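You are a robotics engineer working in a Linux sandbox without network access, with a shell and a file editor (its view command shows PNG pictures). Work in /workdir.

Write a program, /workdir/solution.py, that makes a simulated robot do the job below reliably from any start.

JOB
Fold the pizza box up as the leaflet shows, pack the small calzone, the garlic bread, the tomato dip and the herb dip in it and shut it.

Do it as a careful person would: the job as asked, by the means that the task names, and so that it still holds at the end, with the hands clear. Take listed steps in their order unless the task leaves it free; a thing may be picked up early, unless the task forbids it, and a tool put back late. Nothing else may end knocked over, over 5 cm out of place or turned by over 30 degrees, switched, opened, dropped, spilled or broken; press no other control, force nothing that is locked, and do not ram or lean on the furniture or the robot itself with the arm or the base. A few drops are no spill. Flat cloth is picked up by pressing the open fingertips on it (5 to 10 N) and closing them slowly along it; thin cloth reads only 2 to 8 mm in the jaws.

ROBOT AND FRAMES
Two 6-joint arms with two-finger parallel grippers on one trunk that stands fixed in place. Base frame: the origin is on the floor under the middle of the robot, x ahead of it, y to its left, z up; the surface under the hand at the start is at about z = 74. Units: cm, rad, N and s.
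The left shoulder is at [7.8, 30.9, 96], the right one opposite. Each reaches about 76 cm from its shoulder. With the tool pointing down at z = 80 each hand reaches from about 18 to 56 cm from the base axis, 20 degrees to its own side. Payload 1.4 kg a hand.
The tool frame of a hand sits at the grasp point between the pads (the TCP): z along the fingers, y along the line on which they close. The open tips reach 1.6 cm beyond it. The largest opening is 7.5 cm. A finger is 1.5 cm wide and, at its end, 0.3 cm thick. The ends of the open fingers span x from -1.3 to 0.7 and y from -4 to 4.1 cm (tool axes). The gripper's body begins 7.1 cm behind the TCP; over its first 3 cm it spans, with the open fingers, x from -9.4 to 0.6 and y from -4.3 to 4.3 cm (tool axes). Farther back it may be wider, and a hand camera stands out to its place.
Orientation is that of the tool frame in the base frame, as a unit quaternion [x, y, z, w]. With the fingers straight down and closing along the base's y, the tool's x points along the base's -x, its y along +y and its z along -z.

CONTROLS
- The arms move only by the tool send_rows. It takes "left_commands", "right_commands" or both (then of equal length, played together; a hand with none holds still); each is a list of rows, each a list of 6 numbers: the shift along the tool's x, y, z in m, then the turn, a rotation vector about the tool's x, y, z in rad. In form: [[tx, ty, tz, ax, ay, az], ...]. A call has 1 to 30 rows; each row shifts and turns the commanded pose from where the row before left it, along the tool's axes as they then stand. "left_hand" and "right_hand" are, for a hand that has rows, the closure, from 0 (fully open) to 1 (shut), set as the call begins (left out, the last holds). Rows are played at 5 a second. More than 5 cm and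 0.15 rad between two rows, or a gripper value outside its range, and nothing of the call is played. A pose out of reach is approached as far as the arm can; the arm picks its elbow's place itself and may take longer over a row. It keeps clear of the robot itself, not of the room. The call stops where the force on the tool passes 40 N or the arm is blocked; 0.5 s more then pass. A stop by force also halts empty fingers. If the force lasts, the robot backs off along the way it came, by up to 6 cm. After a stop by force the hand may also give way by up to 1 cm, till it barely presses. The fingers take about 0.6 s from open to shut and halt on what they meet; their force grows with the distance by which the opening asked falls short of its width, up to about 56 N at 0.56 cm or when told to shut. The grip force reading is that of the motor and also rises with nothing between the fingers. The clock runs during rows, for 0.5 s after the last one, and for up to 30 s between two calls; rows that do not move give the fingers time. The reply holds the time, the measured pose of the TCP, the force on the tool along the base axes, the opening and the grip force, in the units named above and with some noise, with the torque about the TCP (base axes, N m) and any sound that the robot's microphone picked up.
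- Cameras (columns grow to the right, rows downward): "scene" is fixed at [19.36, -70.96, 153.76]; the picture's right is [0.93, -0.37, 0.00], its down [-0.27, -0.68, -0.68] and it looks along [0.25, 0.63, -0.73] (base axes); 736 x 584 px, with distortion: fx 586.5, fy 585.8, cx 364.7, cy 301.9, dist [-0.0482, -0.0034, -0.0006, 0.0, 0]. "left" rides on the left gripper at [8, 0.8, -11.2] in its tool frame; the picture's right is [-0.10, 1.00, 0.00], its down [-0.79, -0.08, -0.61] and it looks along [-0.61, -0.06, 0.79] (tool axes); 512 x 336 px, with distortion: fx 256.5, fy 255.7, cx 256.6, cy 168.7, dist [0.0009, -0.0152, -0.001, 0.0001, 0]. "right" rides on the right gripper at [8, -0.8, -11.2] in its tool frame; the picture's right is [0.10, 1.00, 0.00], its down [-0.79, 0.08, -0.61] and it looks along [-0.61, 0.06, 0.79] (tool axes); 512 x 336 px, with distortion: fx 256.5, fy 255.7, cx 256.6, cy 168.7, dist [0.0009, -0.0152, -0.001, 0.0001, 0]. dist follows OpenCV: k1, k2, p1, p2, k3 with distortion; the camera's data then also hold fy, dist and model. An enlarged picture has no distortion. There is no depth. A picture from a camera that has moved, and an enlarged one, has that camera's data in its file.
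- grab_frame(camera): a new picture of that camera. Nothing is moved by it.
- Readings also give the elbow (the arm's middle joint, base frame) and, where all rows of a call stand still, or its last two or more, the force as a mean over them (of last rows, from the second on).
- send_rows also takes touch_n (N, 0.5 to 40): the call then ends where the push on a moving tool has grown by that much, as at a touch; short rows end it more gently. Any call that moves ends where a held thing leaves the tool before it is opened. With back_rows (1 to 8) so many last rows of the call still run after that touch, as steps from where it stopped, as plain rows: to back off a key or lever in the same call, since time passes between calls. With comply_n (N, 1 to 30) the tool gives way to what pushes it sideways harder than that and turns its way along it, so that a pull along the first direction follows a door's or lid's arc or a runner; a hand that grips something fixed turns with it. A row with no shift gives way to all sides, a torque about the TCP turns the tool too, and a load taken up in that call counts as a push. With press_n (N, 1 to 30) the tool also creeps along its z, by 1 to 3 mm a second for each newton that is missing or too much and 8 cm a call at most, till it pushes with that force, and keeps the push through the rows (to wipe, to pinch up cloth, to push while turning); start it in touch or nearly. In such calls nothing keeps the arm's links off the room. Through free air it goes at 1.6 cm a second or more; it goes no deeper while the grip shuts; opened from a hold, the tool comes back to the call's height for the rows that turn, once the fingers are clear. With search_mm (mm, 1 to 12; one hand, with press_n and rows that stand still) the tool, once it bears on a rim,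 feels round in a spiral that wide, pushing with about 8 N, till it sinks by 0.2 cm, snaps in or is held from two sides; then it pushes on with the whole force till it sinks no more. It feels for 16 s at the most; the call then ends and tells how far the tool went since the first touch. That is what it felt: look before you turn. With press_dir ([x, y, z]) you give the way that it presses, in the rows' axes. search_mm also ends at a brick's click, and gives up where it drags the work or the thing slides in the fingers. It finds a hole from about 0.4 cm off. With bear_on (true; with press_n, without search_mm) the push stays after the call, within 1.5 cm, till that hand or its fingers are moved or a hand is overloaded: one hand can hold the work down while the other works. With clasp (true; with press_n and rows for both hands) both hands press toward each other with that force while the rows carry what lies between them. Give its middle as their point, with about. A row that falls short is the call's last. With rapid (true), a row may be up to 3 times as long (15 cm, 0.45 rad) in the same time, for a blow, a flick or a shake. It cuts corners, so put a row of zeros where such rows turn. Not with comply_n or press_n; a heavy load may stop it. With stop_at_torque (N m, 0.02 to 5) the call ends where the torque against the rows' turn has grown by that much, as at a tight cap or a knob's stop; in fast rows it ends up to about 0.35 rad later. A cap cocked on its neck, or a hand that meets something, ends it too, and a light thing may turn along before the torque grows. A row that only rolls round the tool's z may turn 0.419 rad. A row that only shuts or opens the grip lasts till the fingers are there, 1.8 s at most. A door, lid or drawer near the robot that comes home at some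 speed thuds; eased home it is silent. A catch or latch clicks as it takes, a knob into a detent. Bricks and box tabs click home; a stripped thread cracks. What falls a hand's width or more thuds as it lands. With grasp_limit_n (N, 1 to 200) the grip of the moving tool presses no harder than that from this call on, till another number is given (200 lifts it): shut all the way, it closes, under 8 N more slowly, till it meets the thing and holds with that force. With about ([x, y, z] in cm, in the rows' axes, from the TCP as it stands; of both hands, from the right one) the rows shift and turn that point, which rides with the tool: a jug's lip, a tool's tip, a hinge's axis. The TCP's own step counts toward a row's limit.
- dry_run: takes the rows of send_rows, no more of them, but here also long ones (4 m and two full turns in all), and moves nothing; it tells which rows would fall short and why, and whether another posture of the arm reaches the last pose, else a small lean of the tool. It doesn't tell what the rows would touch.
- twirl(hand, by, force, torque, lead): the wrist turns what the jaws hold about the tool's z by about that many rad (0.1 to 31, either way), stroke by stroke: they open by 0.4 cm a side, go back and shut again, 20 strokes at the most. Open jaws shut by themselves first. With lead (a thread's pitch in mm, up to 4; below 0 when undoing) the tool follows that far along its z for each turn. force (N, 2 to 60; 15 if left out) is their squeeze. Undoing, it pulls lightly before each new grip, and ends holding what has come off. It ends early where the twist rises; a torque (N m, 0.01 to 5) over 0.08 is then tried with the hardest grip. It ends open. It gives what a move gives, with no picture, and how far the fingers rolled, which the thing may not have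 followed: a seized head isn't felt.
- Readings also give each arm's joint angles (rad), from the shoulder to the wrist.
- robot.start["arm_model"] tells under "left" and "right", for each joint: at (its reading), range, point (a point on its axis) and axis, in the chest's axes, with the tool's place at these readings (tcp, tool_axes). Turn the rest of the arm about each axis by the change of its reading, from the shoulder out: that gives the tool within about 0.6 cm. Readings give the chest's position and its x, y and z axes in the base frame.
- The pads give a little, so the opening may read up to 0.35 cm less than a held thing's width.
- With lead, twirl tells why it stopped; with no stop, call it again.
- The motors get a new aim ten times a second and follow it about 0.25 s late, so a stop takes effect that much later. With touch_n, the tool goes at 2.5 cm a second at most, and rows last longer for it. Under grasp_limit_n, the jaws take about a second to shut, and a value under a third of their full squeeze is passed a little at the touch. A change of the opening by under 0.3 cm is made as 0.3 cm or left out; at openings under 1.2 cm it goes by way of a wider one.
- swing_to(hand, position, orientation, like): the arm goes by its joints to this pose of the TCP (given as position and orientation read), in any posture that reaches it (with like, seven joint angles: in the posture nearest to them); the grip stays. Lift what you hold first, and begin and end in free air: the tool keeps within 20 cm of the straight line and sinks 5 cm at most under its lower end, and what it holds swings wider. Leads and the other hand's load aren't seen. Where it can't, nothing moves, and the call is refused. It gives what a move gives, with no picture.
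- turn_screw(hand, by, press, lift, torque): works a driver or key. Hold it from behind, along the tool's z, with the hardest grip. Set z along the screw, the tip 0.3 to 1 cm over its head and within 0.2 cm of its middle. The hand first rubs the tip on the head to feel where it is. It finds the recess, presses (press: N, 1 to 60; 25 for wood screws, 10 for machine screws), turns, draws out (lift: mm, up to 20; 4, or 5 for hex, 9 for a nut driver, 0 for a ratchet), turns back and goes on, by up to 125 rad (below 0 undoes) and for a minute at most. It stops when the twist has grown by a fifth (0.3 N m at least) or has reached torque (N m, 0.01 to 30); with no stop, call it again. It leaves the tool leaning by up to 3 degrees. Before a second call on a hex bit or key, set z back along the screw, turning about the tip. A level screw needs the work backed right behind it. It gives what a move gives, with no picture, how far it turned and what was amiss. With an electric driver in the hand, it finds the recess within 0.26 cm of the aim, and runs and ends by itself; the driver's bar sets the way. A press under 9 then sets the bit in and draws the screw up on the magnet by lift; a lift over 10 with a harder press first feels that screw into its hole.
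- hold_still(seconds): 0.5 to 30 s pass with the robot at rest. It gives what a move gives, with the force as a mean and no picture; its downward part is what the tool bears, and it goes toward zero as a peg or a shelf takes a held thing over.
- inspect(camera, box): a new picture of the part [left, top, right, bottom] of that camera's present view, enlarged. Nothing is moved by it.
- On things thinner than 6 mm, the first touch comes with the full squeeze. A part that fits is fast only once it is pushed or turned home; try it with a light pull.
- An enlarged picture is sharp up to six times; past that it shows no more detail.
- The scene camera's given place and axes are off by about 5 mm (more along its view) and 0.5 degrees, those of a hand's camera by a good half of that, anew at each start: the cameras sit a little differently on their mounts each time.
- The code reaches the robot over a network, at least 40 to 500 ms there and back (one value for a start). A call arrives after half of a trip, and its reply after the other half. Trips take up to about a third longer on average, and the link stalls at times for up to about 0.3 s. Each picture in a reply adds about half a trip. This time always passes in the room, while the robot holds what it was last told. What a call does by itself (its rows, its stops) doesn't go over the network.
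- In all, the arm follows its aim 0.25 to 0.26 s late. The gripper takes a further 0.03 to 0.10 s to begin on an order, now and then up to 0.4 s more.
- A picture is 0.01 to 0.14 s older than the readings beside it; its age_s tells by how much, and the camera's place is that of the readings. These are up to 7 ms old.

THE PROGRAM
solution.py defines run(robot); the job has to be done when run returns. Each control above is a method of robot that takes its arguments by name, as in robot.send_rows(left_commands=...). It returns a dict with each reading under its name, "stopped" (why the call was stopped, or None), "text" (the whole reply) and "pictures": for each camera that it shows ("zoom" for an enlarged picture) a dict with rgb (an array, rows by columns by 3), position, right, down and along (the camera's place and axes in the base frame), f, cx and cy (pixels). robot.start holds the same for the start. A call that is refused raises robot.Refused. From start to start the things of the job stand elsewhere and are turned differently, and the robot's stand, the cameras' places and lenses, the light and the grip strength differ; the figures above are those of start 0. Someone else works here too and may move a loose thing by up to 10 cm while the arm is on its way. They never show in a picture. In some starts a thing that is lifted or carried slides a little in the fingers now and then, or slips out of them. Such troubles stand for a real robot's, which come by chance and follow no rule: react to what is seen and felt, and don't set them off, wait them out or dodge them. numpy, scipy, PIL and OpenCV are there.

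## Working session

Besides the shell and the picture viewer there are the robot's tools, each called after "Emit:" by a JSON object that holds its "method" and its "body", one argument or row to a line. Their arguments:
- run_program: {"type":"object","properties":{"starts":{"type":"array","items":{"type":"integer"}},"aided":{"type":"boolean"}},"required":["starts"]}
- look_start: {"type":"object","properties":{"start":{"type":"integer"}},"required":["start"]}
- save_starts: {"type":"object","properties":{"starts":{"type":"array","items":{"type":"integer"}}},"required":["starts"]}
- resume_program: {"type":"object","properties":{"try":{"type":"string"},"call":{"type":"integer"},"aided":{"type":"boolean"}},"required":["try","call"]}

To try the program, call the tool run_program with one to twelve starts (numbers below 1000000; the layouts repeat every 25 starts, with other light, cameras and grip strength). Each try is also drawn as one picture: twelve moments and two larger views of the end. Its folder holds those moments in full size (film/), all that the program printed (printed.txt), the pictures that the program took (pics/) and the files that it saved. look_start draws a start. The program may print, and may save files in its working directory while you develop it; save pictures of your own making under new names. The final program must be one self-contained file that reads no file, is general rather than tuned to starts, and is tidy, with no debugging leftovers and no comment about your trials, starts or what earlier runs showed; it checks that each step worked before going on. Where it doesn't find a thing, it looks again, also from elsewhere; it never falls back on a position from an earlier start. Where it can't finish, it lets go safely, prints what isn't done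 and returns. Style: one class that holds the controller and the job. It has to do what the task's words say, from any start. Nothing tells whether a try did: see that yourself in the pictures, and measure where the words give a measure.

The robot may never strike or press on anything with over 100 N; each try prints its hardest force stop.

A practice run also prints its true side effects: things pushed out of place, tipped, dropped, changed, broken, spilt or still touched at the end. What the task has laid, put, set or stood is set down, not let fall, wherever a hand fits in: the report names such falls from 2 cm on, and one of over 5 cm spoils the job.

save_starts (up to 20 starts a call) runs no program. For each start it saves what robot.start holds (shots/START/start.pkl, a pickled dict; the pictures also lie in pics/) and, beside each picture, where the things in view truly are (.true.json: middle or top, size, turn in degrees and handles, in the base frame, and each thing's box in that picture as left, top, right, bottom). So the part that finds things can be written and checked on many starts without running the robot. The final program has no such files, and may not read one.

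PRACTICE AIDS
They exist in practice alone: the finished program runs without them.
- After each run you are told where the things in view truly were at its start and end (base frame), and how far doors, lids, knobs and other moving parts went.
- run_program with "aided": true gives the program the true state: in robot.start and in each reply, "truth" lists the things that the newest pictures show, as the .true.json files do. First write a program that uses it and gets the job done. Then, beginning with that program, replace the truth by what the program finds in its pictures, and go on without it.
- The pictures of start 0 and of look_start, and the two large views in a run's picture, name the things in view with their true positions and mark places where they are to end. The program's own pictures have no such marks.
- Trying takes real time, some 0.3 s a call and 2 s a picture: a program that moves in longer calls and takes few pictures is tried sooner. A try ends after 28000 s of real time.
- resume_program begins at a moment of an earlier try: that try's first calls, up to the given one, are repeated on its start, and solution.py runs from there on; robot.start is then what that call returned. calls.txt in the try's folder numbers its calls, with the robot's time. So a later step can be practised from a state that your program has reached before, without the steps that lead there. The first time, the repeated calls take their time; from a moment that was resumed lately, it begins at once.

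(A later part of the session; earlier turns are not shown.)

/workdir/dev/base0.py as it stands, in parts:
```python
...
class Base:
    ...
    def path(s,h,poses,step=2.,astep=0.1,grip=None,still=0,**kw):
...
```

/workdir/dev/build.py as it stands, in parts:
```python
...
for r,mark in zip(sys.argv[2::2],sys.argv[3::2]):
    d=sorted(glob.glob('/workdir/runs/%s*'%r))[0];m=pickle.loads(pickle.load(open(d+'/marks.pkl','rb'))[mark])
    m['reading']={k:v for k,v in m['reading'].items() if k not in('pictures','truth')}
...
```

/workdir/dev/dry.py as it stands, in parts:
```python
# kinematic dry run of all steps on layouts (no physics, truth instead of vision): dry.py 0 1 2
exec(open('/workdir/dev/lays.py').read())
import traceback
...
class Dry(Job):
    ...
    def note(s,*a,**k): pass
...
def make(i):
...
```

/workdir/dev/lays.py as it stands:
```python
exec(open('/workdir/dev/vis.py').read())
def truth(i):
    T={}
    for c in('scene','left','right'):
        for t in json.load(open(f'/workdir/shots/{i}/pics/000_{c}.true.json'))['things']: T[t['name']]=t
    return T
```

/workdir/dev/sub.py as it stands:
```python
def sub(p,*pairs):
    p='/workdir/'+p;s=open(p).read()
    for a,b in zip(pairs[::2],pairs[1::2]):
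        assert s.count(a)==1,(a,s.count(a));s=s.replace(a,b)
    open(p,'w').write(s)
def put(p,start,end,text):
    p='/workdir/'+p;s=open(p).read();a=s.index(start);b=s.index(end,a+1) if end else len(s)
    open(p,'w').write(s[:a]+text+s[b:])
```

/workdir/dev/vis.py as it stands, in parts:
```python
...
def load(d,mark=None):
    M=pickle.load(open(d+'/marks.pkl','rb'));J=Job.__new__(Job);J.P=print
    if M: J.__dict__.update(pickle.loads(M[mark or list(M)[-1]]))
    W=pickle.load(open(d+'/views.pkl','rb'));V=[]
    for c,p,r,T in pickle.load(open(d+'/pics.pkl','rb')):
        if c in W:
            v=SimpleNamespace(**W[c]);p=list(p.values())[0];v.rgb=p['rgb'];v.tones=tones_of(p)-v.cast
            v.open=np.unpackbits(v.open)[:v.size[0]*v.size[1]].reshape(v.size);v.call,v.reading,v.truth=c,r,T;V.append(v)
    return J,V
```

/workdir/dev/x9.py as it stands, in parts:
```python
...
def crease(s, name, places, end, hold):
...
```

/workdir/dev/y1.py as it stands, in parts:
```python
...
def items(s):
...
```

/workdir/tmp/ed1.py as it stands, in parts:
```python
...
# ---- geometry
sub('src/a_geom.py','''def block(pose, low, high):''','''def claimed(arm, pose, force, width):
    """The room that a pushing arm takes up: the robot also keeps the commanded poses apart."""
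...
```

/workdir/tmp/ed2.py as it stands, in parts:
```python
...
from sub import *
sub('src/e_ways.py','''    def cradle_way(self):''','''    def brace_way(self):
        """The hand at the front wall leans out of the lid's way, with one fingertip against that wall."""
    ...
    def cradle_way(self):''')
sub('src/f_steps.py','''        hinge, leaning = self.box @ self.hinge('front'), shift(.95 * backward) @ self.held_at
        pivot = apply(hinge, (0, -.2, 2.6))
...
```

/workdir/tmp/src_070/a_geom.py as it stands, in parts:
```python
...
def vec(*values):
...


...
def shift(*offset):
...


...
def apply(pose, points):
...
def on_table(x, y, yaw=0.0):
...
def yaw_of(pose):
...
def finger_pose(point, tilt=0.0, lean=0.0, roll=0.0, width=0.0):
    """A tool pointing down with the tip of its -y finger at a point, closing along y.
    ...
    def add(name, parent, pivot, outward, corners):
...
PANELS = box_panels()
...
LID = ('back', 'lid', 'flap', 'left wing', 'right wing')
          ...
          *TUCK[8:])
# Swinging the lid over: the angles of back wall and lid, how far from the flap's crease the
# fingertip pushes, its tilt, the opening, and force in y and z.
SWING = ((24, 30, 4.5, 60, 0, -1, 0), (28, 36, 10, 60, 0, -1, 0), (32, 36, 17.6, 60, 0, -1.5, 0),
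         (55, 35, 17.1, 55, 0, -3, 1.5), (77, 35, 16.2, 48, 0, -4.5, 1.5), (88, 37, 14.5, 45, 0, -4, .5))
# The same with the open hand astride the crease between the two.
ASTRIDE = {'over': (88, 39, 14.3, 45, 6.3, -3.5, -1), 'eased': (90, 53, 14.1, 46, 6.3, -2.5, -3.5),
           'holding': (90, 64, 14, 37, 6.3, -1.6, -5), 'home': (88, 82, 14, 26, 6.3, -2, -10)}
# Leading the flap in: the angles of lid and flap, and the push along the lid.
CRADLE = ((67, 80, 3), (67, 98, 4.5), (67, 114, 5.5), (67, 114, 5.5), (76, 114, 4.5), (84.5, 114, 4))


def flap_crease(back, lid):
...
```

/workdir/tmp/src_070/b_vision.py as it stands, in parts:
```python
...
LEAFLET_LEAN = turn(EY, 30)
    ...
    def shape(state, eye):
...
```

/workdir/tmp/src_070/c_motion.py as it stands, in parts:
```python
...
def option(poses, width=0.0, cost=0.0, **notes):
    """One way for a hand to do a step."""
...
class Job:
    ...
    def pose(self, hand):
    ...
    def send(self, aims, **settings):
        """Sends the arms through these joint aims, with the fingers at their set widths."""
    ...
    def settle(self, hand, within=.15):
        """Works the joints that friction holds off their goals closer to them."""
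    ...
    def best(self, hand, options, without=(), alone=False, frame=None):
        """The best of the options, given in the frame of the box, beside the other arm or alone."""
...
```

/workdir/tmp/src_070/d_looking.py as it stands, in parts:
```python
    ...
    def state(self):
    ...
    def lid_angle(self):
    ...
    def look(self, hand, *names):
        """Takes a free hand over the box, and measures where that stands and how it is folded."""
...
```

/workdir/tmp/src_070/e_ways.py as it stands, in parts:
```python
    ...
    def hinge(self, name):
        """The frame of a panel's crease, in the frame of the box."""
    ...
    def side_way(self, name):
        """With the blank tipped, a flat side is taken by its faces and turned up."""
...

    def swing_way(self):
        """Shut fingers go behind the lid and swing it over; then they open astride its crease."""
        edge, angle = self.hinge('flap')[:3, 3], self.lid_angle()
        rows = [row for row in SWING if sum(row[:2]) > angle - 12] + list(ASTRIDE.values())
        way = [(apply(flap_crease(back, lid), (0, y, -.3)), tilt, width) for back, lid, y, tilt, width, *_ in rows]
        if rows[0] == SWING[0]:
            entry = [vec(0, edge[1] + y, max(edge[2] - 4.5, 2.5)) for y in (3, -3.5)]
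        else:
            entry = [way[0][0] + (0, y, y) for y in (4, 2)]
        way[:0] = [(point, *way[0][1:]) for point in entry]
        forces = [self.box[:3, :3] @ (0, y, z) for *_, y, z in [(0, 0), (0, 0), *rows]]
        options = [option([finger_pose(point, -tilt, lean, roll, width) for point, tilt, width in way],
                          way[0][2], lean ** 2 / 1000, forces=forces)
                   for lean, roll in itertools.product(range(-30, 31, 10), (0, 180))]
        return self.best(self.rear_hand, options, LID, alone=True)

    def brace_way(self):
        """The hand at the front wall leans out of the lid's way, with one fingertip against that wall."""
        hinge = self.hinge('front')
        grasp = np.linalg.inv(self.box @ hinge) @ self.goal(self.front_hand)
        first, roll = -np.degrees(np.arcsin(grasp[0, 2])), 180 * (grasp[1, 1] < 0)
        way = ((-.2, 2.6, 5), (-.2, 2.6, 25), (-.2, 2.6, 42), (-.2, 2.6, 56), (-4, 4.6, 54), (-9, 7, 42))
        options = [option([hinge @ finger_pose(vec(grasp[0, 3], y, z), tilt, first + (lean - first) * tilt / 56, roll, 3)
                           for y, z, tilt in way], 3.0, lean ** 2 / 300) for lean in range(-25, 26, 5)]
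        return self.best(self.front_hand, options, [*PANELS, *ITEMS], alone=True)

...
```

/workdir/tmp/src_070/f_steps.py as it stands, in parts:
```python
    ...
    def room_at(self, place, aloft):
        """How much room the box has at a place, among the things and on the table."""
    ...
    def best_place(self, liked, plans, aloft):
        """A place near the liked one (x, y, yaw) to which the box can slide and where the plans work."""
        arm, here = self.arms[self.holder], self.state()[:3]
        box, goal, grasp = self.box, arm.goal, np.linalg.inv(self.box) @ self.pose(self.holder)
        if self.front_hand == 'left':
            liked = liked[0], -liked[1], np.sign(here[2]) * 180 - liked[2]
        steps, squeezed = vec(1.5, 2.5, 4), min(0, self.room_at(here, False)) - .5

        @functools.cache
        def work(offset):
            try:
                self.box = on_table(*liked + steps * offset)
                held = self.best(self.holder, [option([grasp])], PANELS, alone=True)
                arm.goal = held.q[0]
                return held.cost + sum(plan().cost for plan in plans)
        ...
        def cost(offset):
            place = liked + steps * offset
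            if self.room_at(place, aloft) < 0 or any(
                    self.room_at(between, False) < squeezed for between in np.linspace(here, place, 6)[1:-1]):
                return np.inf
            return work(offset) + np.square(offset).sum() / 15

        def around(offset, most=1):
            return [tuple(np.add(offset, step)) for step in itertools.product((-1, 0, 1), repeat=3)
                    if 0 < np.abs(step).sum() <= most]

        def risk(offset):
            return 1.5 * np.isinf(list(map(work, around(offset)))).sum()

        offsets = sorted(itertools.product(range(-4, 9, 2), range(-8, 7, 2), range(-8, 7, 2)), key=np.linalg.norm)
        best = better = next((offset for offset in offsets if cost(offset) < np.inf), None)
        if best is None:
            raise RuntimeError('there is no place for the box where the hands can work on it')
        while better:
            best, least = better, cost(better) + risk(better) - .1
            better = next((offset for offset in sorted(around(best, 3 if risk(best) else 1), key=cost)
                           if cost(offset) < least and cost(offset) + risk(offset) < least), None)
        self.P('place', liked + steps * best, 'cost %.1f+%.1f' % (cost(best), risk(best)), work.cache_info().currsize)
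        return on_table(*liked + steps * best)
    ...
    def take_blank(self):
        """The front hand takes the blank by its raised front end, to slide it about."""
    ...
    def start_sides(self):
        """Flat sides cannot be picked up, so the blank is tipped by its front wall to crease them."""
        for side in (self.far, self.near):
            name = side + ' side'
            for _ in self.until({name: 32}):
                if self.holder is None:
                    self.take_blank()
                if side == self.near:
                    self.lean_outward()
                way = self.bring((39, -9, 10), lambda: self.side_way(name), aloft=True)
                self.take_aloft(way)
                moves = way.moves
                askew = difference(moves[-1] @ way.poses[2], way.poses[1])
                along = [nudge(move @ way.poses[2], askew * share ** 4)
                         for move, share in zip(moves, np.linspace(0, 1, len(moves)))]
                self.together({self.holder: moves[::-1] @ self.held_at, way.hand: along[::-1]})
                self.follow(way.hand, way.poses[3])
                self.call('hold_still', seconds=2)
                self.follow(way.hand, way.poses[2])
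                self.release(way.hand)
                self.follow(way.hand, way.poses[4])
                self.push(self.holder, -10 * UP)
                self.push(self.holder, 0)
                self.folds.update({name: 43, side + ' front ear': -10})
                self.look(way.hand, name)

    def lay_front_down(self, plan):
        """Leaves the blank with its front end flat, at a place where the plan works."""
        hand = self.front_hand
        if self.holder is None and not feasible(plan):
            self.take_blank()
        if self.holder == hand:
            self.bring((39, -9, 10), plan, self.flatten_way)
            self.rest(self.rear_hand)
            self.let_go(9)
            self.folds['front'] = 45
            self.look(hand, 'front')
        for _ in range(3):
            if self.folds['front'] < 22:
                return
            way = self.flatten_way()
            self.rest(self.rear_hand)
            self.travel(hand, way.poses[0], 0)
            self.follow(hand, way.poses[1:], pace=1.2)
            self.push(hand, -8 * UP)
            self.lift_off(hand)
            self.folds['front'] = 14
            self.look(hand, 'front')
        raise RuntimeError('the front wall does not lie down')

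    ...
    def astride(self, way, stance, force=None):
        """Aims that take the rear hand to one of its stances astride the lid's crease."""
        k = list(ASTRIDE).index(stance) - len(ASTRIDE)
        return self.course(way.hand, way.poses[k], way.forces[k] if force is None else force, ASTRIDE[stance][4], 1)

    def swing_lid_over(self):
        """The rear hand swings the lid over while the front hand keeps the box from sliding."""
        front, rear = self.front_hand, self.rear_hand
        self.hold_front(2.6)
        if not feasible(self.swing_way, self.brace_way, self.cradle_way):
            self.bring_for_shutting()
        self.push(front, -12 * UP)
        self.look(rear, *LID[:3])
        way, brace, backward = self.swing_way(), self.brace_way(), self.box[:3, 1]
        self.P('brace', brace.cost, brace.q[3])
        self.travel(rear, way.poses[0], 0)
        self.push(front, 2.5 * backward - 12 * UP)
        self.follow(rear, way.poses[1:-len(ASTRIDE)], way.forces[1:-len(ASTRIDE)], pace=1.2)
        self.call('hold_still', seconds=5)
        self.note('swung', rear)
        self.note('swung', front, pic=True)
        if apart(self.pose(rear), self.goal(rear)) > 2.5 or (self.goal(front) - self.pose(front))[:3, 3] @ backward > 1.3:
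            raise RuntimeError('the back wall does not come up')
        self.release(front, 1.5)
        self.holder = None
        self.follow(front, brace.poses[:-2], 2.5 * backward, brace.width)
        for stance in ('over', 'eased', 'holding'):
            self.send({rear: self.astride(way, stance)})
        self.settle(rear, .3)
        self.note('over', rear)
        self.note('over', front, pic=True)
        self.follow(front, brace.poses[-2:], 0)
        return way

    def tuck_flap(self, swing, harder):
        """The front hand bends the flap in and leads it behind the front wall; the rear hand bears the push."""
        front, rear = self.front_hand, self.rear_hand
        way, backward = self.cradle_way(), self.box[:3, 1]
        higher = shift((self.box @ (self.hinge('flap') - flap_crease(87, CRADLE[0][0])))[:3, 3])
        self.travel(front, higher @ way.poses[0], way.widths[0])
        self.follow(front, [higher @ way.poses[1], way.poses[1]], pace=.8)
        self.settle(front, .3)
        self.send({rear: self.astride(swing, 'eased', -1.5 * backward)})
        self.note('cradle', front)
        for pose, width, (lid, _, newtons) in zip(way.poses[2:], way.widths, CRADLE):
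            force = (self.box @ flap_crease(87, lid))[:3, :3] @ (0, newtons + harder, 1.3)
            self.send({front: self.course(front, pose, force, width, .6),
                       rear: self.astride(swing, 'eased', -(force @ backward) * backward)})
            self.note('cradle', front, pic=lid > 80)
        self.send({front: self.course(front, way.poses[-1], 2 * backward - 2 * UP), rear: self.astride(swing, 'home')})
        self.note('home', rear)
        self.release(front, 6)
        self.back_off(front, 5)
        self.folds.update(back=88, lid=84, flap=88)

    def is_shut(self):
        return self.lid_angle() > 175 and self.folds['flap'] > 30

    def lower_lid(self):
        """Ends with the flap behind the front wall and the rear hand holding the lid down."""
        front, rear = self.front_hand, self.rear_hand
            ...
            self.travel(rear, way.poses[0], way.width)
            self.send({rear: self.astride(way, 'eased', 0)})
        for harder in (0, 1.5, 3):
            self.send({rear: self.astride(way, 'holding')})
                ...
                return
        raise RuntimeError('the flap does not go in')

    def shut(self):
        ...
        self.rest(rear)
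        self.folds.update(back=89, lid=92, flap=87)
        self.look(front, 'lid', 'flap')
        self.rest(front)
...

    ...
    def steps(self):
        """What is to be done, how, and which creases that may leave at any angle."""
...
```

```bash
cd /workdir && for s in 54 59 61 63 66 67 68 70 71; do echo "## $s"; sed -n '/^== herb/,$p' runs/070_start$s/log.txt | grep -v '^ cradle r\|^brace\|swung [0-9]\|over [0-9]' | grep -v '^look[^=]*$' | sed 's/[lr]fe=[0-9]*([0-9]*)//g; s/^look \([0-9]*\) \([.0-9]*\) \[[^]]*\]/L/' | grep -v '^L *$' | head -16 | cut -c1-110; done
```

```text
## 54
== herb: call 1289, 1482 s, real 2235
L ba=4 li=14(12) fl=56(58) 
 swung l [0.2 6.9 9.9] e [0.2 -1. 0.8] F [-1 4 0] w0.00 li=33 ba=90
 over l [-0.1 8.2 5.4] e [-0.1 0.2 -0.3] F [0 0 0] w6.32 li=63
L li=62(63) fl=68(58)
 cradle 1376 r [-0.2 -6.5 5.7] e [-0.2 0.1 -0.6] F [0 -2 2] w3.77 li=85
 home l [-1.1 8.4 3.8] e [-1. 0.7 -1. ] F [-1 4 7] w6.33 ba=87 rbe=89 fl=114
L li=94(94) fl=38(85)
L li=95(94) fl=55(85) lbe=82(90)
L li=95(94) fl=59(85) lbe=81(90)
== shut: call 1420, 1626 s, real 2502
## 59
== herb: call 2072, 2554 s, real 3877
L to=83(89)  
L ba=6 li=11(11) fl=55(57) 
 swung l [0.1 6.8 10.3] e [0.1 -1. 1.2] F [-2 1 0] w0.00 li=33 ba=90
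 over l [-0.1 8.3 5.5] e [-0.1 0.3 -0.2] F [0 0 0] w6.26 li=63
L li=62(62) fl=59(57)
 cradle 2161 r [-0.1 -6.4 6.1] e [-0.1 0.2 -0.2] F [0 -2 1] w3.78 li=83
 home l [-0.4 8.2 4. ] e [-0.5 0.5 -0.9] F [-2 4 8] w6.30 rbe=90
L to=77(88) li=95(94) fl=69(85) 
L to=82(88) li=95(94) fl=27(85)  lw=82(88) 
FAIL 2198 shut:2358 RuntimeError: the lid does not stay shut
 end
L ba=87(88) li=95(94) fl=95(85)  rbe=96(90)
L fl=95(85)  rbe=96(90)
L li=95(94) fl=69(85)   rbe=96(89)
== shut: call 2249, 2777 s, real 4247
## 61
== herb: call 2222, 2186 s, real 3398
L ba=26 li=-2(-2) fl=61(64)
 swung l [0.4 7.1 10.3] e [0.4 -0.7 1.2] F [-1 3 0] w0.00 li=27 ba=91
 over l [-0.2 8.4 5.3] e [-0.2 0.3 -0.4] F [2 -1 0] w6.30 li=62 lbe=92
L li=62(62) fl=65(64) lbe=84(91)
 cradle 2307 r [-0.3 -6.4 5.8] e [-0.3 0.2 -0.5] F [0 -1 1] w3.78 li=85
 home l [-0.2 8.9 3.7] e [-0.5 1. -1.1] F [-1 4 8] w6.30
L li=94(94) fl=69 
L li=94(94) fl=88(86) 
== shut: call 2344, 2320 s, real 3617
## 63
== herb: call 1366, 1732 s, real 2521
L ba=5 li=14(13) fl=55(57)
 swung l [0. 6.7 10.4] e [0. -1.2 1.3] F [0 2 0] w0.00 ba=91 li=32
 over l [0.1 7.8 6.4] e [0.1 -0.3 0.7] F [0 3 18] w6.30 li=52
L li=52(52) fl=58(57)
 cradle 1449 r [-0.3 -6.6 5.8] e [-0.3 -0. -0.5] F [0 -3 1] w3.81 li=83
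 home l [0.2 7. 5.9] e [0.1 -0.7 1.1] F [0 2 14] w6.30
L li=80(79) fl=96(95)
L li=91(93) fl=74(87) 
== shut: call 1486, 1877 s, real 2807
## 66
== herb: call 1407, 1623 s, real 2602
L ba=5 li=17(16) fl=54(56)
 swung l [-0.1 6.7 10.4] e [-0.1 -1.1 1.3] F [-2 2 0] w0.00 li=37 ba=87
 over l [0. 7.9 6.7] e [0. -0.2 1. ] F [-2 10 27] w6.18 li=50 lbe=104 ba=91 rbe=106
L li=51(50) fl=56(56) lbe=93(106) rbe=94(106)
 cradle 1488 r [-0.1 -7.1 5.9] e [-0.1 -0.5 -0.4] F [0 -4 3] w3.81 li=88
 home l [-0.6 8.4 4.1] e [-0.6 0.6 -0.7] F [-2 6 8] w6.26
L li=94(94) fl=95 
L li=95(94) fl=88(85)  
== shut: call 1525, 1765 s, real 2903
## 67
== herb: call 1363, 1660 s, real 2540
L ba=4 li=17(16) fl=55(57) 
 swung l [0.4 6.7 10.4] e [0.4 -1.2 1.3] F [-1 2 0] w0.00 li=37 ba=89
 over l [0.2 7.6 7. ] e [0.2 -0.5 1.3] F [0 7 25] w6.15 li=49 lbe=95
L li=49(49) fl=57(57) lbe=84(100)
 cradle 1442 r [-0.3 -6. 6. ] e [-0.3 0.6 -0.3] F [0 -2 0] w3.78 li=86 rbe=89 ba=87 fl=108
 home l [0.4 6.7 6.7] e [0.5 -1.2 1.8] F [-1 3 16] w6.21 fl=104
L li=94(94) fl=70
L li=96(94) fl=65(85)
== shut: call 1479, 1796 s, real 2821
## 68
== herb: call 1169, 1743 s, real 2627
L ba=5 li=10(9) fl=56(59) 
 swung l [-0.1 7.1 9.9] e [-0.1 -0.7 0.8] F [-3 3 0] w0.00 li=31 ba=90
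 over l [-0.1 8.2 5.3] e [-0.1 0.2 -0.4] F [0 1 0] w6.25 li=66
L li=66(66) fl=59(59)
 cradle 1254 r [-0.1 -6.5 6.1] e [-0.1 0.1 -0.2] F [0 -2 2] w3.77 li=84
 home l [-1. 8.4 4.1] e [-1. 0.5 -0.8] F [-3 2 9] w6.28 fl=112
L li=94(94) fl=25(86)
L li=98(94) fl=6(86)
L li=94(94) fl=88(85) 
== shut: call 1298, 1928 s, real 2979
## 70
== herb: call 1209, 1602 s, real 2387
L ba=6 li=10(10) fl=57(59) 
 swung l [0.1 7.3 9.9] e [0.1 -0.6 0.8] F [-2 4 1] w0.00 ba=91 li=32
 over l [-0.3 8.3 5.3] e [-0.3 0.3 -0.4] F [0 0 0] w6.27 li=68
L li=67(67) fl=59(59)
 cradle 1286 r [0.1 -6.4 5.9] e [0.1 0.2 -0.3] F [-2 -1 1] w3.76 li=84
 home l [-0.6 8.5 4.1] e [-0.7 0.4 -0.8] F [-3 4 9] w6.27
L li=94(94) fl=46(86) 
L li=94(94) fl=29(85)  lbe=96(90)
L li=95(94) fl=89(85)
== shut: call 1330, 1758 s, real 2694
## 71
== herb: call 1373, 1563 s, real 2318
L ba=5 li=13(12) fl=57(58) 
 swung l [-0.1 6.9 10.2] e [-0.1 -1. 1.1] F [-1 3 1] w0.00 li=33 ba=90
 over l [-0.1 7.7 6.8] e [-0.1 -0.4 1.1] F [-3 8 24] w6.27 li=50 lbe=97 rbe=98
L li=50(50) fl=56(58) lbe=85(101) rbe=94(102)
 cradle 1454 r [-0.2 -6.9 5.9] e [-0.2 -0.3 -0.4] F [0 -3 2] w3.78 li=84
 home l [-0.1 7. 6.3] e [0. -0.8 1.5] F [-2 3 16] w6.29
L li=79(79) fl=101(95) 
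L li=86(92) fl=73(89)  
== shut: call 1491, 1693 s, real 2581
```

```bash
cd /workdir && cat dev/mont.py; cat > tmp/pp.py <<'EOF'
import pickle,sys,glob,numpy as np,cv2
d=glob.glob('/workdir/runs/%s'%sys.argv[1])[0]
P=pickle.load(open(d+'/pics.pkl','rb'))
ims=[]
for c in map(int,sys.argv[2:]):
    p=min(P,key=lambda p:abs(p[0]-c))
    for k,v in p[1].items():
        im=np.array(v['rgb'])[...,::-1].copy(); im=cv2.resize(im,(int(im.shape[1]*420/im.shape[0]),420))
        cv2.putText(im,'%d %s'%(p[0],k),(5,15),0,.5,(0,0,255),1); ims.append(im)
rows=[np.hstack(ims[i:i+2]) for i in range(0,len(ims),2)]
W=max(r.shape[1] for r in rows)
cv2.imwrite('/workdir/tmp/v.png',np.vstack([np.pad(r,((0,0),(0,W-r.shape[1]),(0,0))) for r in rows]))
EOF
python3 tmp/pp.py 070_start51 1305 1337 1306 1336
```

```text
import sys, numpy as np
from PIL import Image, ImageDraw
def mont(files, out, cols, w=None, labels=None):
    ims=[Image.open(f).convert('RGB') if isinstance(f,str) else Image.fromarray(f) for f in files]
    if w: ims=[i.resize((w,int(i.height*w/i.width)),Image.LANCZOS) for i in ims]
    W=max(i.width for i in ims);H=max(i.height for i in ims)
    rows=(len(ims)+cols-1)//cols
    M=Image.new('RGB',(W*cols,H*rows))
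    for k,i in enumerate(ims):
        if labels: ImageDraw.Draw(i).text((3,3),str(labels[k]),fill=(255,255,0))
        M.paste(i,((k%cols)*W,(k//cols)*H))
    M.save(out)
if __name__=='__main__':
    out=sys.argv[1];cols=int(sys.argv[2]);w=int(sys.argv[3]);f=sys.argv[4:]
    mont(f,out,cols,w or None,['/'.join(x.split('/')[-3:]) for x in f])
```

View /workdir/tmp/v.png

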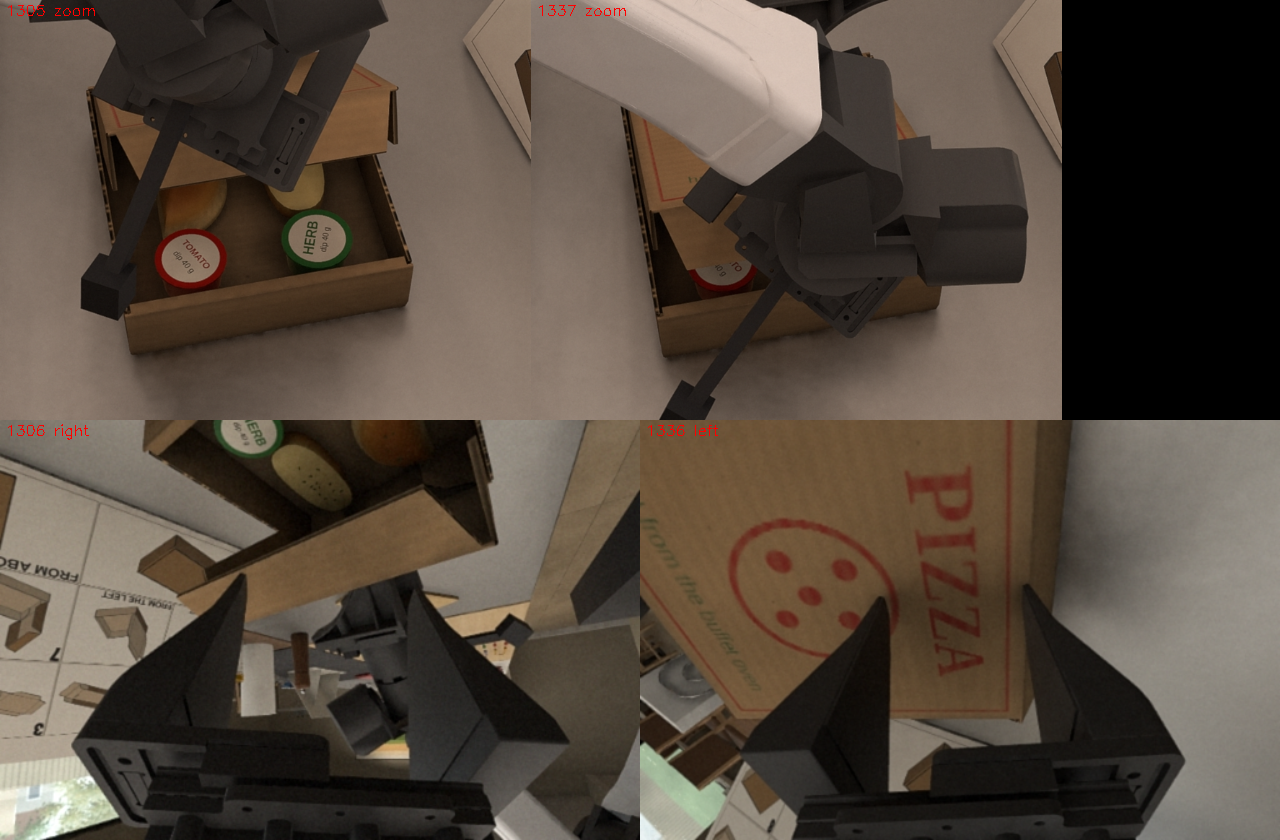

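```bash
cd /workdir && cat > tmp/ed3.py <<'EOF'
import sys; sys.path.insert(0,'/workdir/dev')
from sub import *
put('src/a_geom.py','# Swinging the lid over','# Leading the flap in','''# Swinging the lid over: the angles of back wall and lid, how far from the flap's crease the
# fingertips push, their tilt, and force in y and z.
SWING = ((24, 30, 4.5, 60, -1, 0), (28, 36, 10, 60, -1, 0), (32, 36, 17.6, 60, -1.5, 0),
         (55, 35, 17.1, 55, -3, 1.5), (77, 35, 16.2, 50, -4.5, 1.5), (88, 37, 15, 50, -4, -.5))
# The open hand astride the crease between the two: y and z of the fingertip at the back wall,
# its tilt, and force in y and z.
ASTRIDE = {'over': (11.8, 2.8, 56, -3, -2), 'eased': (10.45, 2.7, 52, -2.5, -3),
           'holding': (10.45, 2.7, 45, -1.5, -4), 'home': (10.6, 2.6, 29, -1, -8)}
STRADDLE = 6.9
''')
put('src/e_ways.py','''    def swing_way(self):''','''    def brace_way''','''    def swing_way(self):
        """Shut fingers go behind the lid and swing it over; then they open astride its crease."""
        edge, rows = self.hinge('flap')[:3, 3], [row for row in SWING if sum(row[:2]) > self.lid_angle() - 12]
        way = [(*apply(flap_crease(back, lid), (0, y, -.3))[1:], *rest, 0) for back, lid, y, *rest in rows]
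        way += [(*row, STRADDLE) for row in ASTRIDE.values()]
        if len(rows) == len(SWING):
            entry = [(edge[1] + ahead, max(edge[2] - 4.5, 2.5)) for ahead in (3, -3.5)]
        else:
            entry = [(way[0][0] + away, way[0][1] + away) for away in (4, 2)]
        way[:0] = [(y, z, way[0][2], 0, 0, way[0][5]) for y, z in entry]
        forces = [self.box[:3, :3] @ (0, y, z) for *_, y, z, _ in way]
        options = [option([finger_pose(vec(0, y, z), -tilt, lean, roll, -width) for y, z, tilt, *_, width in way],
                          way[0][5], lean ** 2 / 1000, forces=forces)
                   for lean, roll in itertools.product(range(-30, 31, 10), (0, 180))]
        return self.best(self.rear_hand, options, LID, alone=True)

''')
sub('src/f_steps.py','force, ASTRIDE[stance][4], 1)','force, STRADDLE, 1)',
'''        self.settle(rear, .3)
        self.note('over', rear)''','''        self.note('over', rear)''',
'def tuck_flap(self, swing, harder):','def tuck_flap(self, swing):','newtons + harder','newtons',
'''        return self.lid_angle() > 175 and self.folds['flap'] > 30
''','''        return self.lid_angle() > 177

    def flap_is_in(self):
        return self.is_shut() or self.lid_angle() > 167 and self.folds['flap'] > 85
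''',
'''            self.send({rear: self.astride(way, 'eased', 0)})
''','''            self.send({rear: self.astride(way, 'over', 0)})
''',
'''        self.folds.update(back=89, lid=92, flap=87)
        self.look(front, 'lid', 'flap')''','''        self.folds.update(back=88, lid=93, flap=86)
        self.look(front, 'lid')''')
put('src/f_steps.py','''        for harder in (0, 1.5, 3):''','''        raise RuntimeError('the flap does not go in')''','''        for _ in range(3):
            self.send({rear: self.astride(way, 'holding')})
            self.folds.update(back=89, lid=62, flap=60)
            self.look(front, 'lid', 'flap')
            if not self.flap_is_in():
                self.tuck_flap(way)
                self.look(front, 'lid', 'flap')
            if self.flap_is_in():
                return
''')
EOF
python3 tmp/ed3.py; grep -v '^flaws\|^scene' runs/070_start52/log.txt | cut -c1-140 | head -30; for s in 51 54 59 61 63 64 66 67 68 70 71; do echo $s $(grep '^==' runs/070_start$s/log.txt | awk '{printf "%s%d ", substr($2,1,7), $5-p; p=$5}'); done
```

```text
== calibrate: call 79, 116 s, real 119
spot calzone 0.93 [62.36 37.42 184. ] 1.0
spot garlic bread 0.86 [49.3 35.9 8. ] 1.0
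spot tomato dip 0.73 [27.76 -37.16 0. ] 0.0
spot herb dip 0.65 [37.96 -50.64 0. ] 0.0
== find_things: call 101, 152 s, real 145
spot tomato dip 0.74 [27.6 -37.16 0. ] 0.0
carry tomato dip 0.0 0.1 1.3 [4.7 4.7 4.7 4.7 4.7]
spot tomato dip 0.71 [27.76 -37.16 0. ] 0.0
 picked 6.7 N r [-20.8 -17.7 1.1] e [0.2 -0.1 0. ] F [0 1 0] w4.62
 set r [-27.1 -31.9 1. ] e [-0.1 0.1 -0. ] F [0 0 7] w4.61
spot tomato dip 0.72 [27.68 -52.68 0. ] 0.0
== make_room: call 156, 212 s, real 197
hold 0.2
 edge r [-1.8 -17.8 0.9] e [-0.3 0.2 0.1] F [2 -5 1] w5.03
 edge r [-1.6 -17.7 0.9] e [-0.1 0.2 0.1] F [0 -5 0] w5.03
 upright 196 r [-1.7 -9.2 3.2] e [-0.2 0.1 -0.1] F [0 -1 0] w5.02 fr=69 to=4 in=3
look 209 0.79 [39.9 -13.2 23.5] fr=79(80)
FAIL 209 start_sides:1843 bring:1743 best_place:1733 RuntimeError: there is no place for the box where the hands can work on it
 end
look 233 0.73 [38.6 -10.3 23.4] fr=44(42) ls=1(-0) rs=1(0)
hold 0.3
 upright 263 r [-1.5 -8.9 3.4] e [0. 0.3 0. ] F [0 0 1] w5.00 fr=72
look 276 0.85 [38.7 -10.3 23.3] fr=79(80)
FAIL 276 start_sides:1843 bring:1743 best_place:1733 RuntimeError: there is no place for the box where the hands can work on it
 end
look 300 0.76 [37.1 -7.7 22.7] fr=43(42) ls=-1(-0) rs=0(0)
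hold 1.4
 upright 324 r [-1.6 -9. 3.4] e [-0.1 0.3 0.1] F [0 -1 0] w5.02 fr=72
look 337 0.75 [37.1 -7.7 22.7] fr=80(81)
51 calibra129 find_th34 make_ro13 start_s208 raise_s335 fold_ba73 roll_fr203 press_w35 set_bac88 fold_wi221 fold_fl98 calzone73 garlic:64 tomato:57 herb:55
54 calibra110 find_th42 make_ro49 start_s178 raise_s233 fold_ba65 roll_fr184 press_w27 set_bac82 fold_wi194 fold_fl91 calzone64 garlic:55 tomato:48 herb:60 shut:144
59 calibra132 find_th29 make_ro96 start_s221 raise_s268 fold_ba76 roll_fr1036 press_w23 set_bac99 fold_wi225 fold_fl95 calzone74 garlic:63 tomato:64 herb:53 shut:223
61 calibra111 find_th28 make_ro85 start_s188 raise_s276 fold_ba65 roll_fr791 press_w24 set_bac86 fold_wi204 fold_fl84 calzone56 garlic:70 tomato:53 herb:65 shut:134
63 calibra120 find_th34 make_ro130 start_s191 raise_s316 fold_ba72 roll_fr167 press_w34 set_bac121 fold_wi204 fold_fl95 calzone67 garlic:60 tomato:57 herb:64 shut:145
64 calibra118 find_th33 make_ro107 start_s182 raise_s229 fold_ba63 roll_fr164 press_w28 set_bac86 fold_wi196 fold_fl82 calzone67 garlic:55 tomato:47 herb:56
66 calibra108 find_th31 make_ro41 start_s180 raise_s430 fold_ba68 roll_fr153 press_w26 set_bac73 fold_wi198 fold_fl87 calzone74 garlic:63 tomato:45 herb:46 shut:142
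67 calibra118 find_th26 make_ro60 start_s199 raise_s335 fold_ba65 roll_fr200 press_w30 set_bac85 fold_wi204 fold_fl94 calzone69 garlic:67 tomato:62 herb:46 shut:136
68 calibra140 find_th34 make_ro12 start_s220 raise_s293 fold_ba77 roll_fr194 press_w41 set_bac99 fold_wi252 fold_fl104 calzone79 garlic:74 tomato:59 herb:65 shut:185
70 calibra119 find_th29 make_ro63 start_s193 raise_s242 fold_ba73 roll_fr222 press_w32 set_bac85 fold_wi216 fold_fl98 calzone68 garlic:67 tomato:51 herb:44 shut:156
71 calibra113 find_th25 make_ro101 start_s175 raise_s219 fold_ba67 roll_fr186 press_w28 set_bac78 fold_wi196 fold_fl79 calzone189 garlic:0 tomato:57 herb:50 shut:130
```

```bash
cd /workdir && cat dev/dbg.py | head -14; cat > tmp/d52.py <<'EOF'
exec(open('/workdir/dev/lays.py').read())
import glob
for d in sorted(glob.glob('/workdir/runs/070_*')+glob.glob('/workdir/runs/069_*')):
    M=pickle.load(open(d+'/marks.pkl','rb'));m=pickle.loads(M['make_room'])
    L=np.linalg.inv(m['things']['leaflet'][0])@shift(-np.add((-.3,-21.5,-10),(18,21.5,30))/2)@np.linalg.inv(LEAFLET_LEAN)
    b=m['places']['board']
    print(d[-2:],int(d[-2:])%25,'edge %.1f'%m['table_edge'],'leaf',L[:2,3].round(1),'%.0f'%yaw_of(L),'board',b[:2,3].round(1),'%.0f'%yaw_of(b))
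EOF
python3 tmp/d52.py
```

```text
exec(open('/workdir/dev/dry.py').read())
import sys
def go(i):
    s=make(i)
    try:
        for w,st,_ in s.steps(): st()
    except Exception:
        tb=sys.exc_info()[2];F={}
        while tb: F[tb.tb_frame.f_code.co_name]=tb.tb_frame.f_locals;tb=tb.tb_next
        print(i,*s.out,list(F))
        return s,F
    print(i,*s.out);return s,{}
def ready(i):
    "a dry job with the box folded and ready to be packed"
28 3 edge 20.0 leaf [59.9 -4. ] -3 board [37.2 49.9] 132
33 8 edge 30.0 leaf [66.2  6.8] -10 board [54.4 58.2] 141
34 9 edge 25.5 leaf [70.5 -5.9] -9 board [64.2 37.5] 78
35 10 edge 26.0 leaf [67.  10.7] -11 board [56.4 46.7] 138
37 12 edge 29.5 leaf [70.7 -4.9] 6 board [48.7 39.2] 30
40 15 edge 28.5 leaf [75.9 17.1] 10 board [59.9 51.8] 156
41 16 edge 32.0 leaf [78.1  5.4] 2 board [65.5 46.6] 141
43 18 edge 20.0 leaf [ 65.6 -13.8] 2 board [35.  39.4] 108
45 20 edge 25.0 leaf [62.6 -9.2] 2 board [45.2 34.9] 18
46 21 edge 25.0 leaf [69.1 10. ] -11 board [68.6 41.7] 9
48 23 edge 24.0 leaf [64.1 -5.4] -13 board [48.2 46.6] 6
49 24 edge 19.0 leaf [60.9  4.2] -2 board [62.2 44.6] 18
51 1 edge 21.0 leaf [ 63.1 -16.9] 13 board [48.2 38. ] 123
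52 2 edge 16.5 leaf [59.   2.9] 1 board [56.2 36.7] 6
54 4 edge 24.5 leaf [65.3 -2.1] -6 board [53.3 46.5] 39
59 9 edge 25.0 leaf [70.7 -5.6] -9 board [64.  36.9] 78
61 11 edge 23.5 leaf [69.8  2.5] 1 board [44.  54.6] 30
63 13 edge 25.0 leaf [67.7  6.5] -4 board [42.7 51.4] 159
64 14 edge 20.0 leaf [60.1 12.2] 9 board [52.5 51. ] 84
66 16 edge 31.5 leaf [77.7  5.6] 1 board [65.2 47.3] 141
67 17 edge 26.0 leaf [ 65.8 -10.6] -9 board [45.6 46.9] 66
68 18 edge 20.5 leaf [ 64.2 -15.3] 1 board [35.  39.8] 108
70 20 edge 25.0 leaf [62.9 -9. ] 3 board [44.7 34.9] 18
71 21 edge 25.0 leaf [68.9  9.9] -10 board [68.5 41.9] 12
```

```bash
cd /workdir && cat > tmp/d52.py <<'EOF'
import sys; sys.argv=sys.argv[:1]
exec(open('/workdir/dev/dry.py').read())
m=pickle.loads(pickle.load(open('/workdir/runs/070_start52/marks.pkl','rb'))['make_room'])
s=make(2);s.item=False
for k,v in m.items():
    if k not in('reading',): setattr(s,k,v)
s.reading=dict(m['reading'])
s.take_blank()
print(s.state()[:3],s.room_at(s.state()[:3],False))
grasp=np.linalg.inv(s.box)@s.pose(s.holder);arm=s.arms[s.holder];box=s.box;goal=arm.goal
print(grasp.round(2))
for yaw in (2,10,18,26):
    print('yaw',yaw)
    for y in (-19,-14,-9,-4):
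        row=[]
        for x in np.arange(34.5,45,1.5):
            r=s.room_at((x,y,yaw),True)
            try:
                s.box=on_table(x,y,yaw);held=s.best(s.holder,[option([grasp])],PANELS,alone=True);arm.goal=held.q[0];c='%4.1f'%(held.cost+s.side_way(s.far+' side').cost)
            except RuntimeError as e: c=str(e)[4:8]
            s.box=box;arm.goal=goal
            row.append('%4.1f/%s'%(r,c))
        print(y,*row)
EOF
python3 tmp/d52.py
```

```text
[ 39.84 -13.22  23.24] -0.498355280179982
[[ -1.    -0.    -0.    -1.5 ]
 [ -0.     0.98   0.17 -10.98]
 [  0.     0.17  -0.98   4.67]
 [  0.     0.     0.     1.  ]]
yaw 2
-19 -0.3/righ  1.2/righ  2.7/righ  3.2/left  1.9/left  0.6/left -0.7/left
-14 -0.3/righ  1.2/righ  2.7/righ  3.1/righ  1.8/righ  0.5/left -0.8/left
-9 -0.3/righ -0.3/righ -1.1/righ -1.5/righ -1.5/righ -1.5/ 7.0 -1.5/left
-4 -1.5/righ -1.5/righ -1.5/righ -1.5/righ -1.5/righ -1.5/ 5.9 -1.5/left
yaw 10
-19 -4.1/righ -2.6/righ -1.1/righ  0.4/righ  1.7/ 4.6  0.5/left -0.7/left
-14 -4.1/righ -2.6/righ -1.1/righ  0.4/righ  1.0/ 3.3 -0.3/ 2.9 -1.4/ 4.0
-9 -4.1/righ -2.6/righ -1.1/righ  0.4/righ  0.2/ 3.3 -1.2/ 2.6 -1.5/ 2.8
-4 -4.1/righ -2.6/righ -1.5/righ -1.5/righ -1.5/ 3.3 -1.5/ 2.6 -1.5/ 2.6
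yaw 18
-19 -7.9/righ -6.4/righ -4.9/ 3.4 -3.4/ 2.0 -1.9/ 2.4 -0.4/ 2.7 -1.2/ 3.5
-14 -7.9/righ -6.4/righ -4.9/ 3.4 -3.4/ 1.7 -1.9/ 2.0 -1.2/ 2.0 -1.5/ 2.6
-9 -7.9/righ -6.4/righ -4.9/ 3.4 -3.4/ 1.7 -1.9/ 1.7 -1.5/ 2.0 -1.5/ 2.0
-4 -7.9/righ -6.4/righ -4.9/ 3.4 -3.4/ 1.7 -1.9/ 1.9 -1.5/ 2.0 -1.5/ 2.0
yaw 26
-19 -11.2/ 3.6 -9.7/ 1.8 -8.2/ 1.7 -6.7/ 1.7 -5.2/ 1.7 -3.7/ 1.7 -2.2/ 2.1
-14 -11.2/ 3.1 -9.7/ 1.2 -8.2/ 1.4 -6.7/ 1.7 -5.2/ 1.7 -3.7/ 1.7 -2.2/ 1.7
-9 -11.2/ 3.1 -9.7/ 1.1 -8.2/ 1.3 -6.7/ 1.3 -5.2/ 1.6 -3.7/ 1.7 -2.2/ 1.7
-4 -11.2/ 3.3 -9.7/ 1.4 -8.2/ 1.3 -6.7/ 1.3 -5.2/ 1.5 -3.7/ 1.7 -2.2/ 1.7
```

```bash
cd /workdir && cat > tmp/ed4.py <<'EOF'
import sys; sys.path.insert(0,'/workdir/dev')
from sub import *
sub('src/f_steps.py','''            if self.room_at(place, aloft) < 0 or any(
                    self.room_at(between, False) < squeezed for between in np.linspace(here, place, 6)[1:-1]):
                return np.inf
            return work(offset) + np.square(offset).sum() / 15
''','''            lack = max(0, -self.room_at(place, aloft))
            if lack > 1 or any(self.room_at(on_way, False) < squeezed for on_way in np.linspace(here, place, 6)[1:-1]):
                return np.inf
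            return work(offset) + 6 * lack + np.square(offset).sum() / 15
''','min(0, self.room_at(here, False)) - .5','min(-1, self.room_at(here, False) - .5)',
'''        offsets = sorted(itertools.product(range(-4, 9, 2), range(-8, 7, 2), range(-8, 7, 2)), key=np.linalg.norm)
''','''        offsets = sorted(itertools.product(range(-4, 9), range(-8, 7), range(-8, 7)),
                         key=lambda offset: np.linalg.norm(offset) + 3 * np.mod(offset, 2).sum())
''','lambda: self.side_way(name), aloft=True)','lambda: self.side_way(name), aloft=side == self.near)')
EOF
python3 tmp/ed4.py; cat > dev/drym.py <<'EOF'
# dry run from the recorded state after make_room: drym.py RUNDIRGLOB...
import sys,glob; A=sys.argv[1:]; sys.argv=sys.argv[:1]
exec(open('/workdir/dev/dry.py').read())
for d in [d for a in A for d in sorted(glob.glob('/workdir/runs/'+a))]:
    m=pickle.loads(pickle.load(open(d+'/marks.pkl','rb'))['make_room']);i=int(d.split('start')[1])%25
    s=make(i);s.item=False;t=time.time()
    for k,v in m.items(): setattr(s,k,v)
    s.reading=dict(m['reading'])
    try:
        for w,st,_ in s.steps()[3:]: st()
    except Exception:
        tb=traceback.format_exc().split('\n');s.out.append('FAIL '+' '.join([l.split(' in ')[-1] for l in tb if 'File' in l][1:])+' '+tb[-2][-60:])
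    print(i,*[o.replace('+0.0','') for o in s.out if o[0].isdigit() or o[:4]=='FAIL'],'%.0fs'%(time.time()-t),flush=True)
EOF
export OMP_NUM_THREADS=1; (python3 dev/drym.py '070_start52' '070_start68' '070_start70' '070_start66' > tmp/dryA.txt 2>&1 &) ; python3 dev/drym.py 069_start28 069_start37 069_start49 069_start41 > tmp/dryB.txt 2>&1; sleep 15; cat tmp/dryA.txt tmp/dryB.txt; for s in 59 61; do echo "## $s"; sed -n '/^== fold_back/,/^== roll/p' runs/070_start$s/log.txt | cut -c1-120 | head -34; done
```

```text
3 FAIL start_sides take_blank raise_front hold_down press travel check_command or: 'types.SimpleNamespace' object has no attribute 'checks' 0s
12 FAIL start_sides take_blank raise_front hold_down press travel check_command or: 'types.SimpleNamespace' object has no attribute 'checks' 0s
24 FAIL start_sides take_blank raise_front hold_down press travel check_command or: 'types.SimpleNamespace' object has no attribute 'checks' 0s
16 FAIL start_sides take_blank raise_front hold_down press travel check_command or: 'types.SimpleNamespace' object has no attribute 'checks' 0s
## 59
== fold_back_ears: call 592, 822 s, real 1076
hold 0.1
 upright 620 r [-1.2 -9.3 3.4] e [0.3 -0.1 0.1] F [0 -1 1] w5.00 lfe=85 fr=67 to=5 in=4 rfe=85
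place [39. -5. 8.] cost 0.1+0.0 12
look 661 0.74 [38.6 -4.1 8. ] fr=52(52)
hold 1.2
 stroke 689 r [1.5 -8.8 5.1] e [0. 0.9 3.1] F [0 0 18] w0.00 ls=88 lfe=113 fr=91 to=83 in=6 rs=88 rfe=113
look 700 0.77 [38.7 -4. 8. ] fr=53(53) to=48(47)
 stroke 715 r [1.7 -9.6 2.1] e [0.2 0.2 0.9] F [1 0 2] w1.65 ls=89 lfe=90 fr=89 to=81 in=86 rfe=90
 held 22.9 N 724 r [1.7 -9.8 2.3] e [-0. -0.2 0.1] F [-1 0 0] w0.94 to=70 in=109
 seat 733 r [1.6 -10. 1.6] e [-0.1 -0.4 -0.6] F [0 0 21] w0.91 to=80 in=100
 held 7.5 N 742 r [1.6 -9.9 2.2] e [-0.1 0. -0. ] F [0 1 0] w0.94
 seat 751 r [1.5 -10.1 0.1] e [-0.1 -0.1 -2.1] F [0 3 11] w0.94
 held 9.0 N 760 r [1.6 -10. 2.2] e [0. 0. -0.] F [0 1 0] w0.94
 seat 769 r [1.5 -10. 0.5] e [-0. 0. -1.7] F [0 2 12] w0.98
 held 9.0 N 778 r [1.5 -10. 2.1] e [0. -0. -0.1] F [1 0 0] w0.94
 seat 787 r [1.5 -10.1 0.4] e [-0. -0. -1.8] F [0 2 12] w0.94
 held 10.0 N 796 r [1.5 -10.1 2.1] e [0.1 -0. -0.1] F [0 0 0] w0.94
 seat 805 r [1.6 -10.1 0.6] e [0.1 -0. -1.6] F [0 2 13] w0.94
 held 9.4 N 814 r [1.7 -10. 2.2] e [0.1 0.1 -0. ] F [1 0 0] w0.94
 seat 823 r [1.7 -10.2 0.4] e [0.1 -0. -1.8] F [0 3 12] w0.94
look 834 0.76 [38.7 -4. 8. ] fr=89(90) to=98(81) in=90(98)
 top 857 r [-0.4 -9.6 4.5] e [-0.4 0. -0.8] F [2 0 27] w7.46 to=90 in=89
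look 866 0.77 [38.7 -4.2 8. ] fr=90(89) to=91(90) in=88(89) lfe=83(90) rfe=83(90)
hold 1.6
look 879 0.77 [38.7 -4. 7.9] lfe=83(90) rfe=83(90)
 stroke 898 r [-1.4 -10.1 0.7] e [0.1 -0.3 -0.5] F [1 1 0] w0.84
 held 8.9 N 907 r [-1.4 -10.1 2. ] e [-0. 0. -0.2] F [0 0 0] w0.94 in=93
 seat 916 r [-1.3 -10.2 0.7] e [0. -0.1 -1.5] F [0 0 12] w0.94
 held 9.1 N 925 r [-1.4 -10.1 2.2] e [-0. 0.1 0. ] F [0 -1 0] w0.94 to=86
 seat 934 r [-1.4 -10.2 0.5] e [-0. -0. -1.7] F [0 0 11] w0.94
 held 9.2 N 943 r [-1.5 -10.2 2. ] e [-0.1 0. -0.2] F [0 0 0] w0.94
 seat 952 r [-1.5 -10.1 0.6] e [-0.1 0.1 -1.6] F [0 0 11] w0.94
 held 9.7 N 961 r [-1.4 -10.1 2.1] e [0.1 0. -0.1] F [0 0 1] w0.94
## 61
== fold_back_ears: call 666, 753 s, real 1013
hold 0.1
 upright 698 r [-1.6 -9.3 3.5] e [-0.1 -0. 0.1] F [0 -2 2] w4.98 to=4 fr=69 rfe=85 lfe=86 ls=82
place [39. -5. 8.] cost 0.1+0.0 12
look 737 0.70 [38.9 -3.7 8.2] fr=52(52)
hold 1.2
 stroke 765 r [1.7 -8.7 4.9] e [0.2 1. 3. ] F [0 1 16] w0.00 in=8 to=82 fr=91 rfe=115 lfe=114 ls=88 rs=88
look 776 0.73 [38.9 -3.7 8.2] fr=52(53) to=47(44)
!! 784 stopped in row 4 (right hand): the held thing left the tool; the comma
 stroke 793 r [1.5 -9.9 1.9] e [0. -0.1 0.8] F [2 2 5] w0.84 in=108 to=72 fr=90 rfe=90 lfe=90
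 held 21.2 N 802 r [1.4 -9.8 2.1] e [-0.1 0. -0.1] F [0 0 0] w0.90 in=103 to=77
 seat 811 r [1.3 -10. 1.3] e [-0.2 -0.1 -0.9] F [3 0 20] w0.90
 held 7.9 N 820 r [1.3 -9.8 2.1] e [0. 0.1 -0.1] F [0 0 0] w0.92
 seat 829 r [1. -10. -0.] e [-0.3 -0. -2.2] F [1 1 13] w0.95 in=100 to=81
 held 9.1 N 840 r [1. -10. 2.1] e [-0. 0. -0.1] F [0 0 0] w0.92
 seat 849 r [0.8 -10. 0.4] e [-0.3 0. -1.8] F [1 1 14] w0.95
 held 9.0 N 858 r [0.7 -10. 1.9] e [-0.1 0. -0.3] F [0 0 0] w0.92
 seat 867 r [0.4 -9.9 0.1] e [-0.3 0. -2.1] F [2 2 15] w0.95
 held 9.2 N 878 r [0.3 -9.9 2.1] e [-0.1 0. -0.1] F [0 0 0] w0.92
 seat 887 r [0.3 -9.9 0.6] e [-0.1 0. -1.6] F [1 1 14] w0.95
 held 8.9 N 896 r [0.2 -9.9 1.9] e [-0.1 -0. -0.3] F [0 0 0] w0.92
 seat 905 r [0.1 -10. 0.2] e [-0.2 -0.1 -2. ] F [2 0 13] w0.95
look 916 0.76 [38.9 -3.6 8.2] fr=90(90) to=80(81) in=96(98) lfe=81(90) rfe=81(90)
 top 939 r [-0.5 -9.5 4.5] e [-0.5 0.1 -0.8] F [0 0 25] w7.50 in=90 to=90
look 948 0.72 [38.8 -3.8 8.3] fr=92(89) to=66(90) in=122(89) lfe=81(90)
hold 1.6
look 961 0.70 [38.8 -3.6 8.4] to=71(90) in=122(89) lfe=82(90)
 stroke 980 r [-1.6 -10.1 0.8] e [-0.1 -0.3 -0.3] F [3 0 -1] w0.84
 held 8.8 N 989 r [-1.4 -10.2 2.2] e [0.1 -0. 0. ] F [0 0 1] w0.95 in=93
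 seat 998 r [-1.7 -10.1 0.4] e [-0.1 0.1 -1.8] F [1 1 12] w0.95
 held 9.5 N 1007 r [-1.7 -10.2 2. ] e [-0. -0.1 -0.2] F [-1 0 0] w0.95
 seat 1016 r [-1.9 -10.1 0.6] e [-0.2 -0. -1.6] F [1 1 12] w0.95
 held 9.1 N 1025 r [-1.8 -10.1 2.2] e [0.1 -0. -0. ] F [0 0 0] w0.95
 seat 1034 r [-1.9 -10.1 0.6] e [-0.1 -0. -1.6] F [1 0 12] w0.95
```

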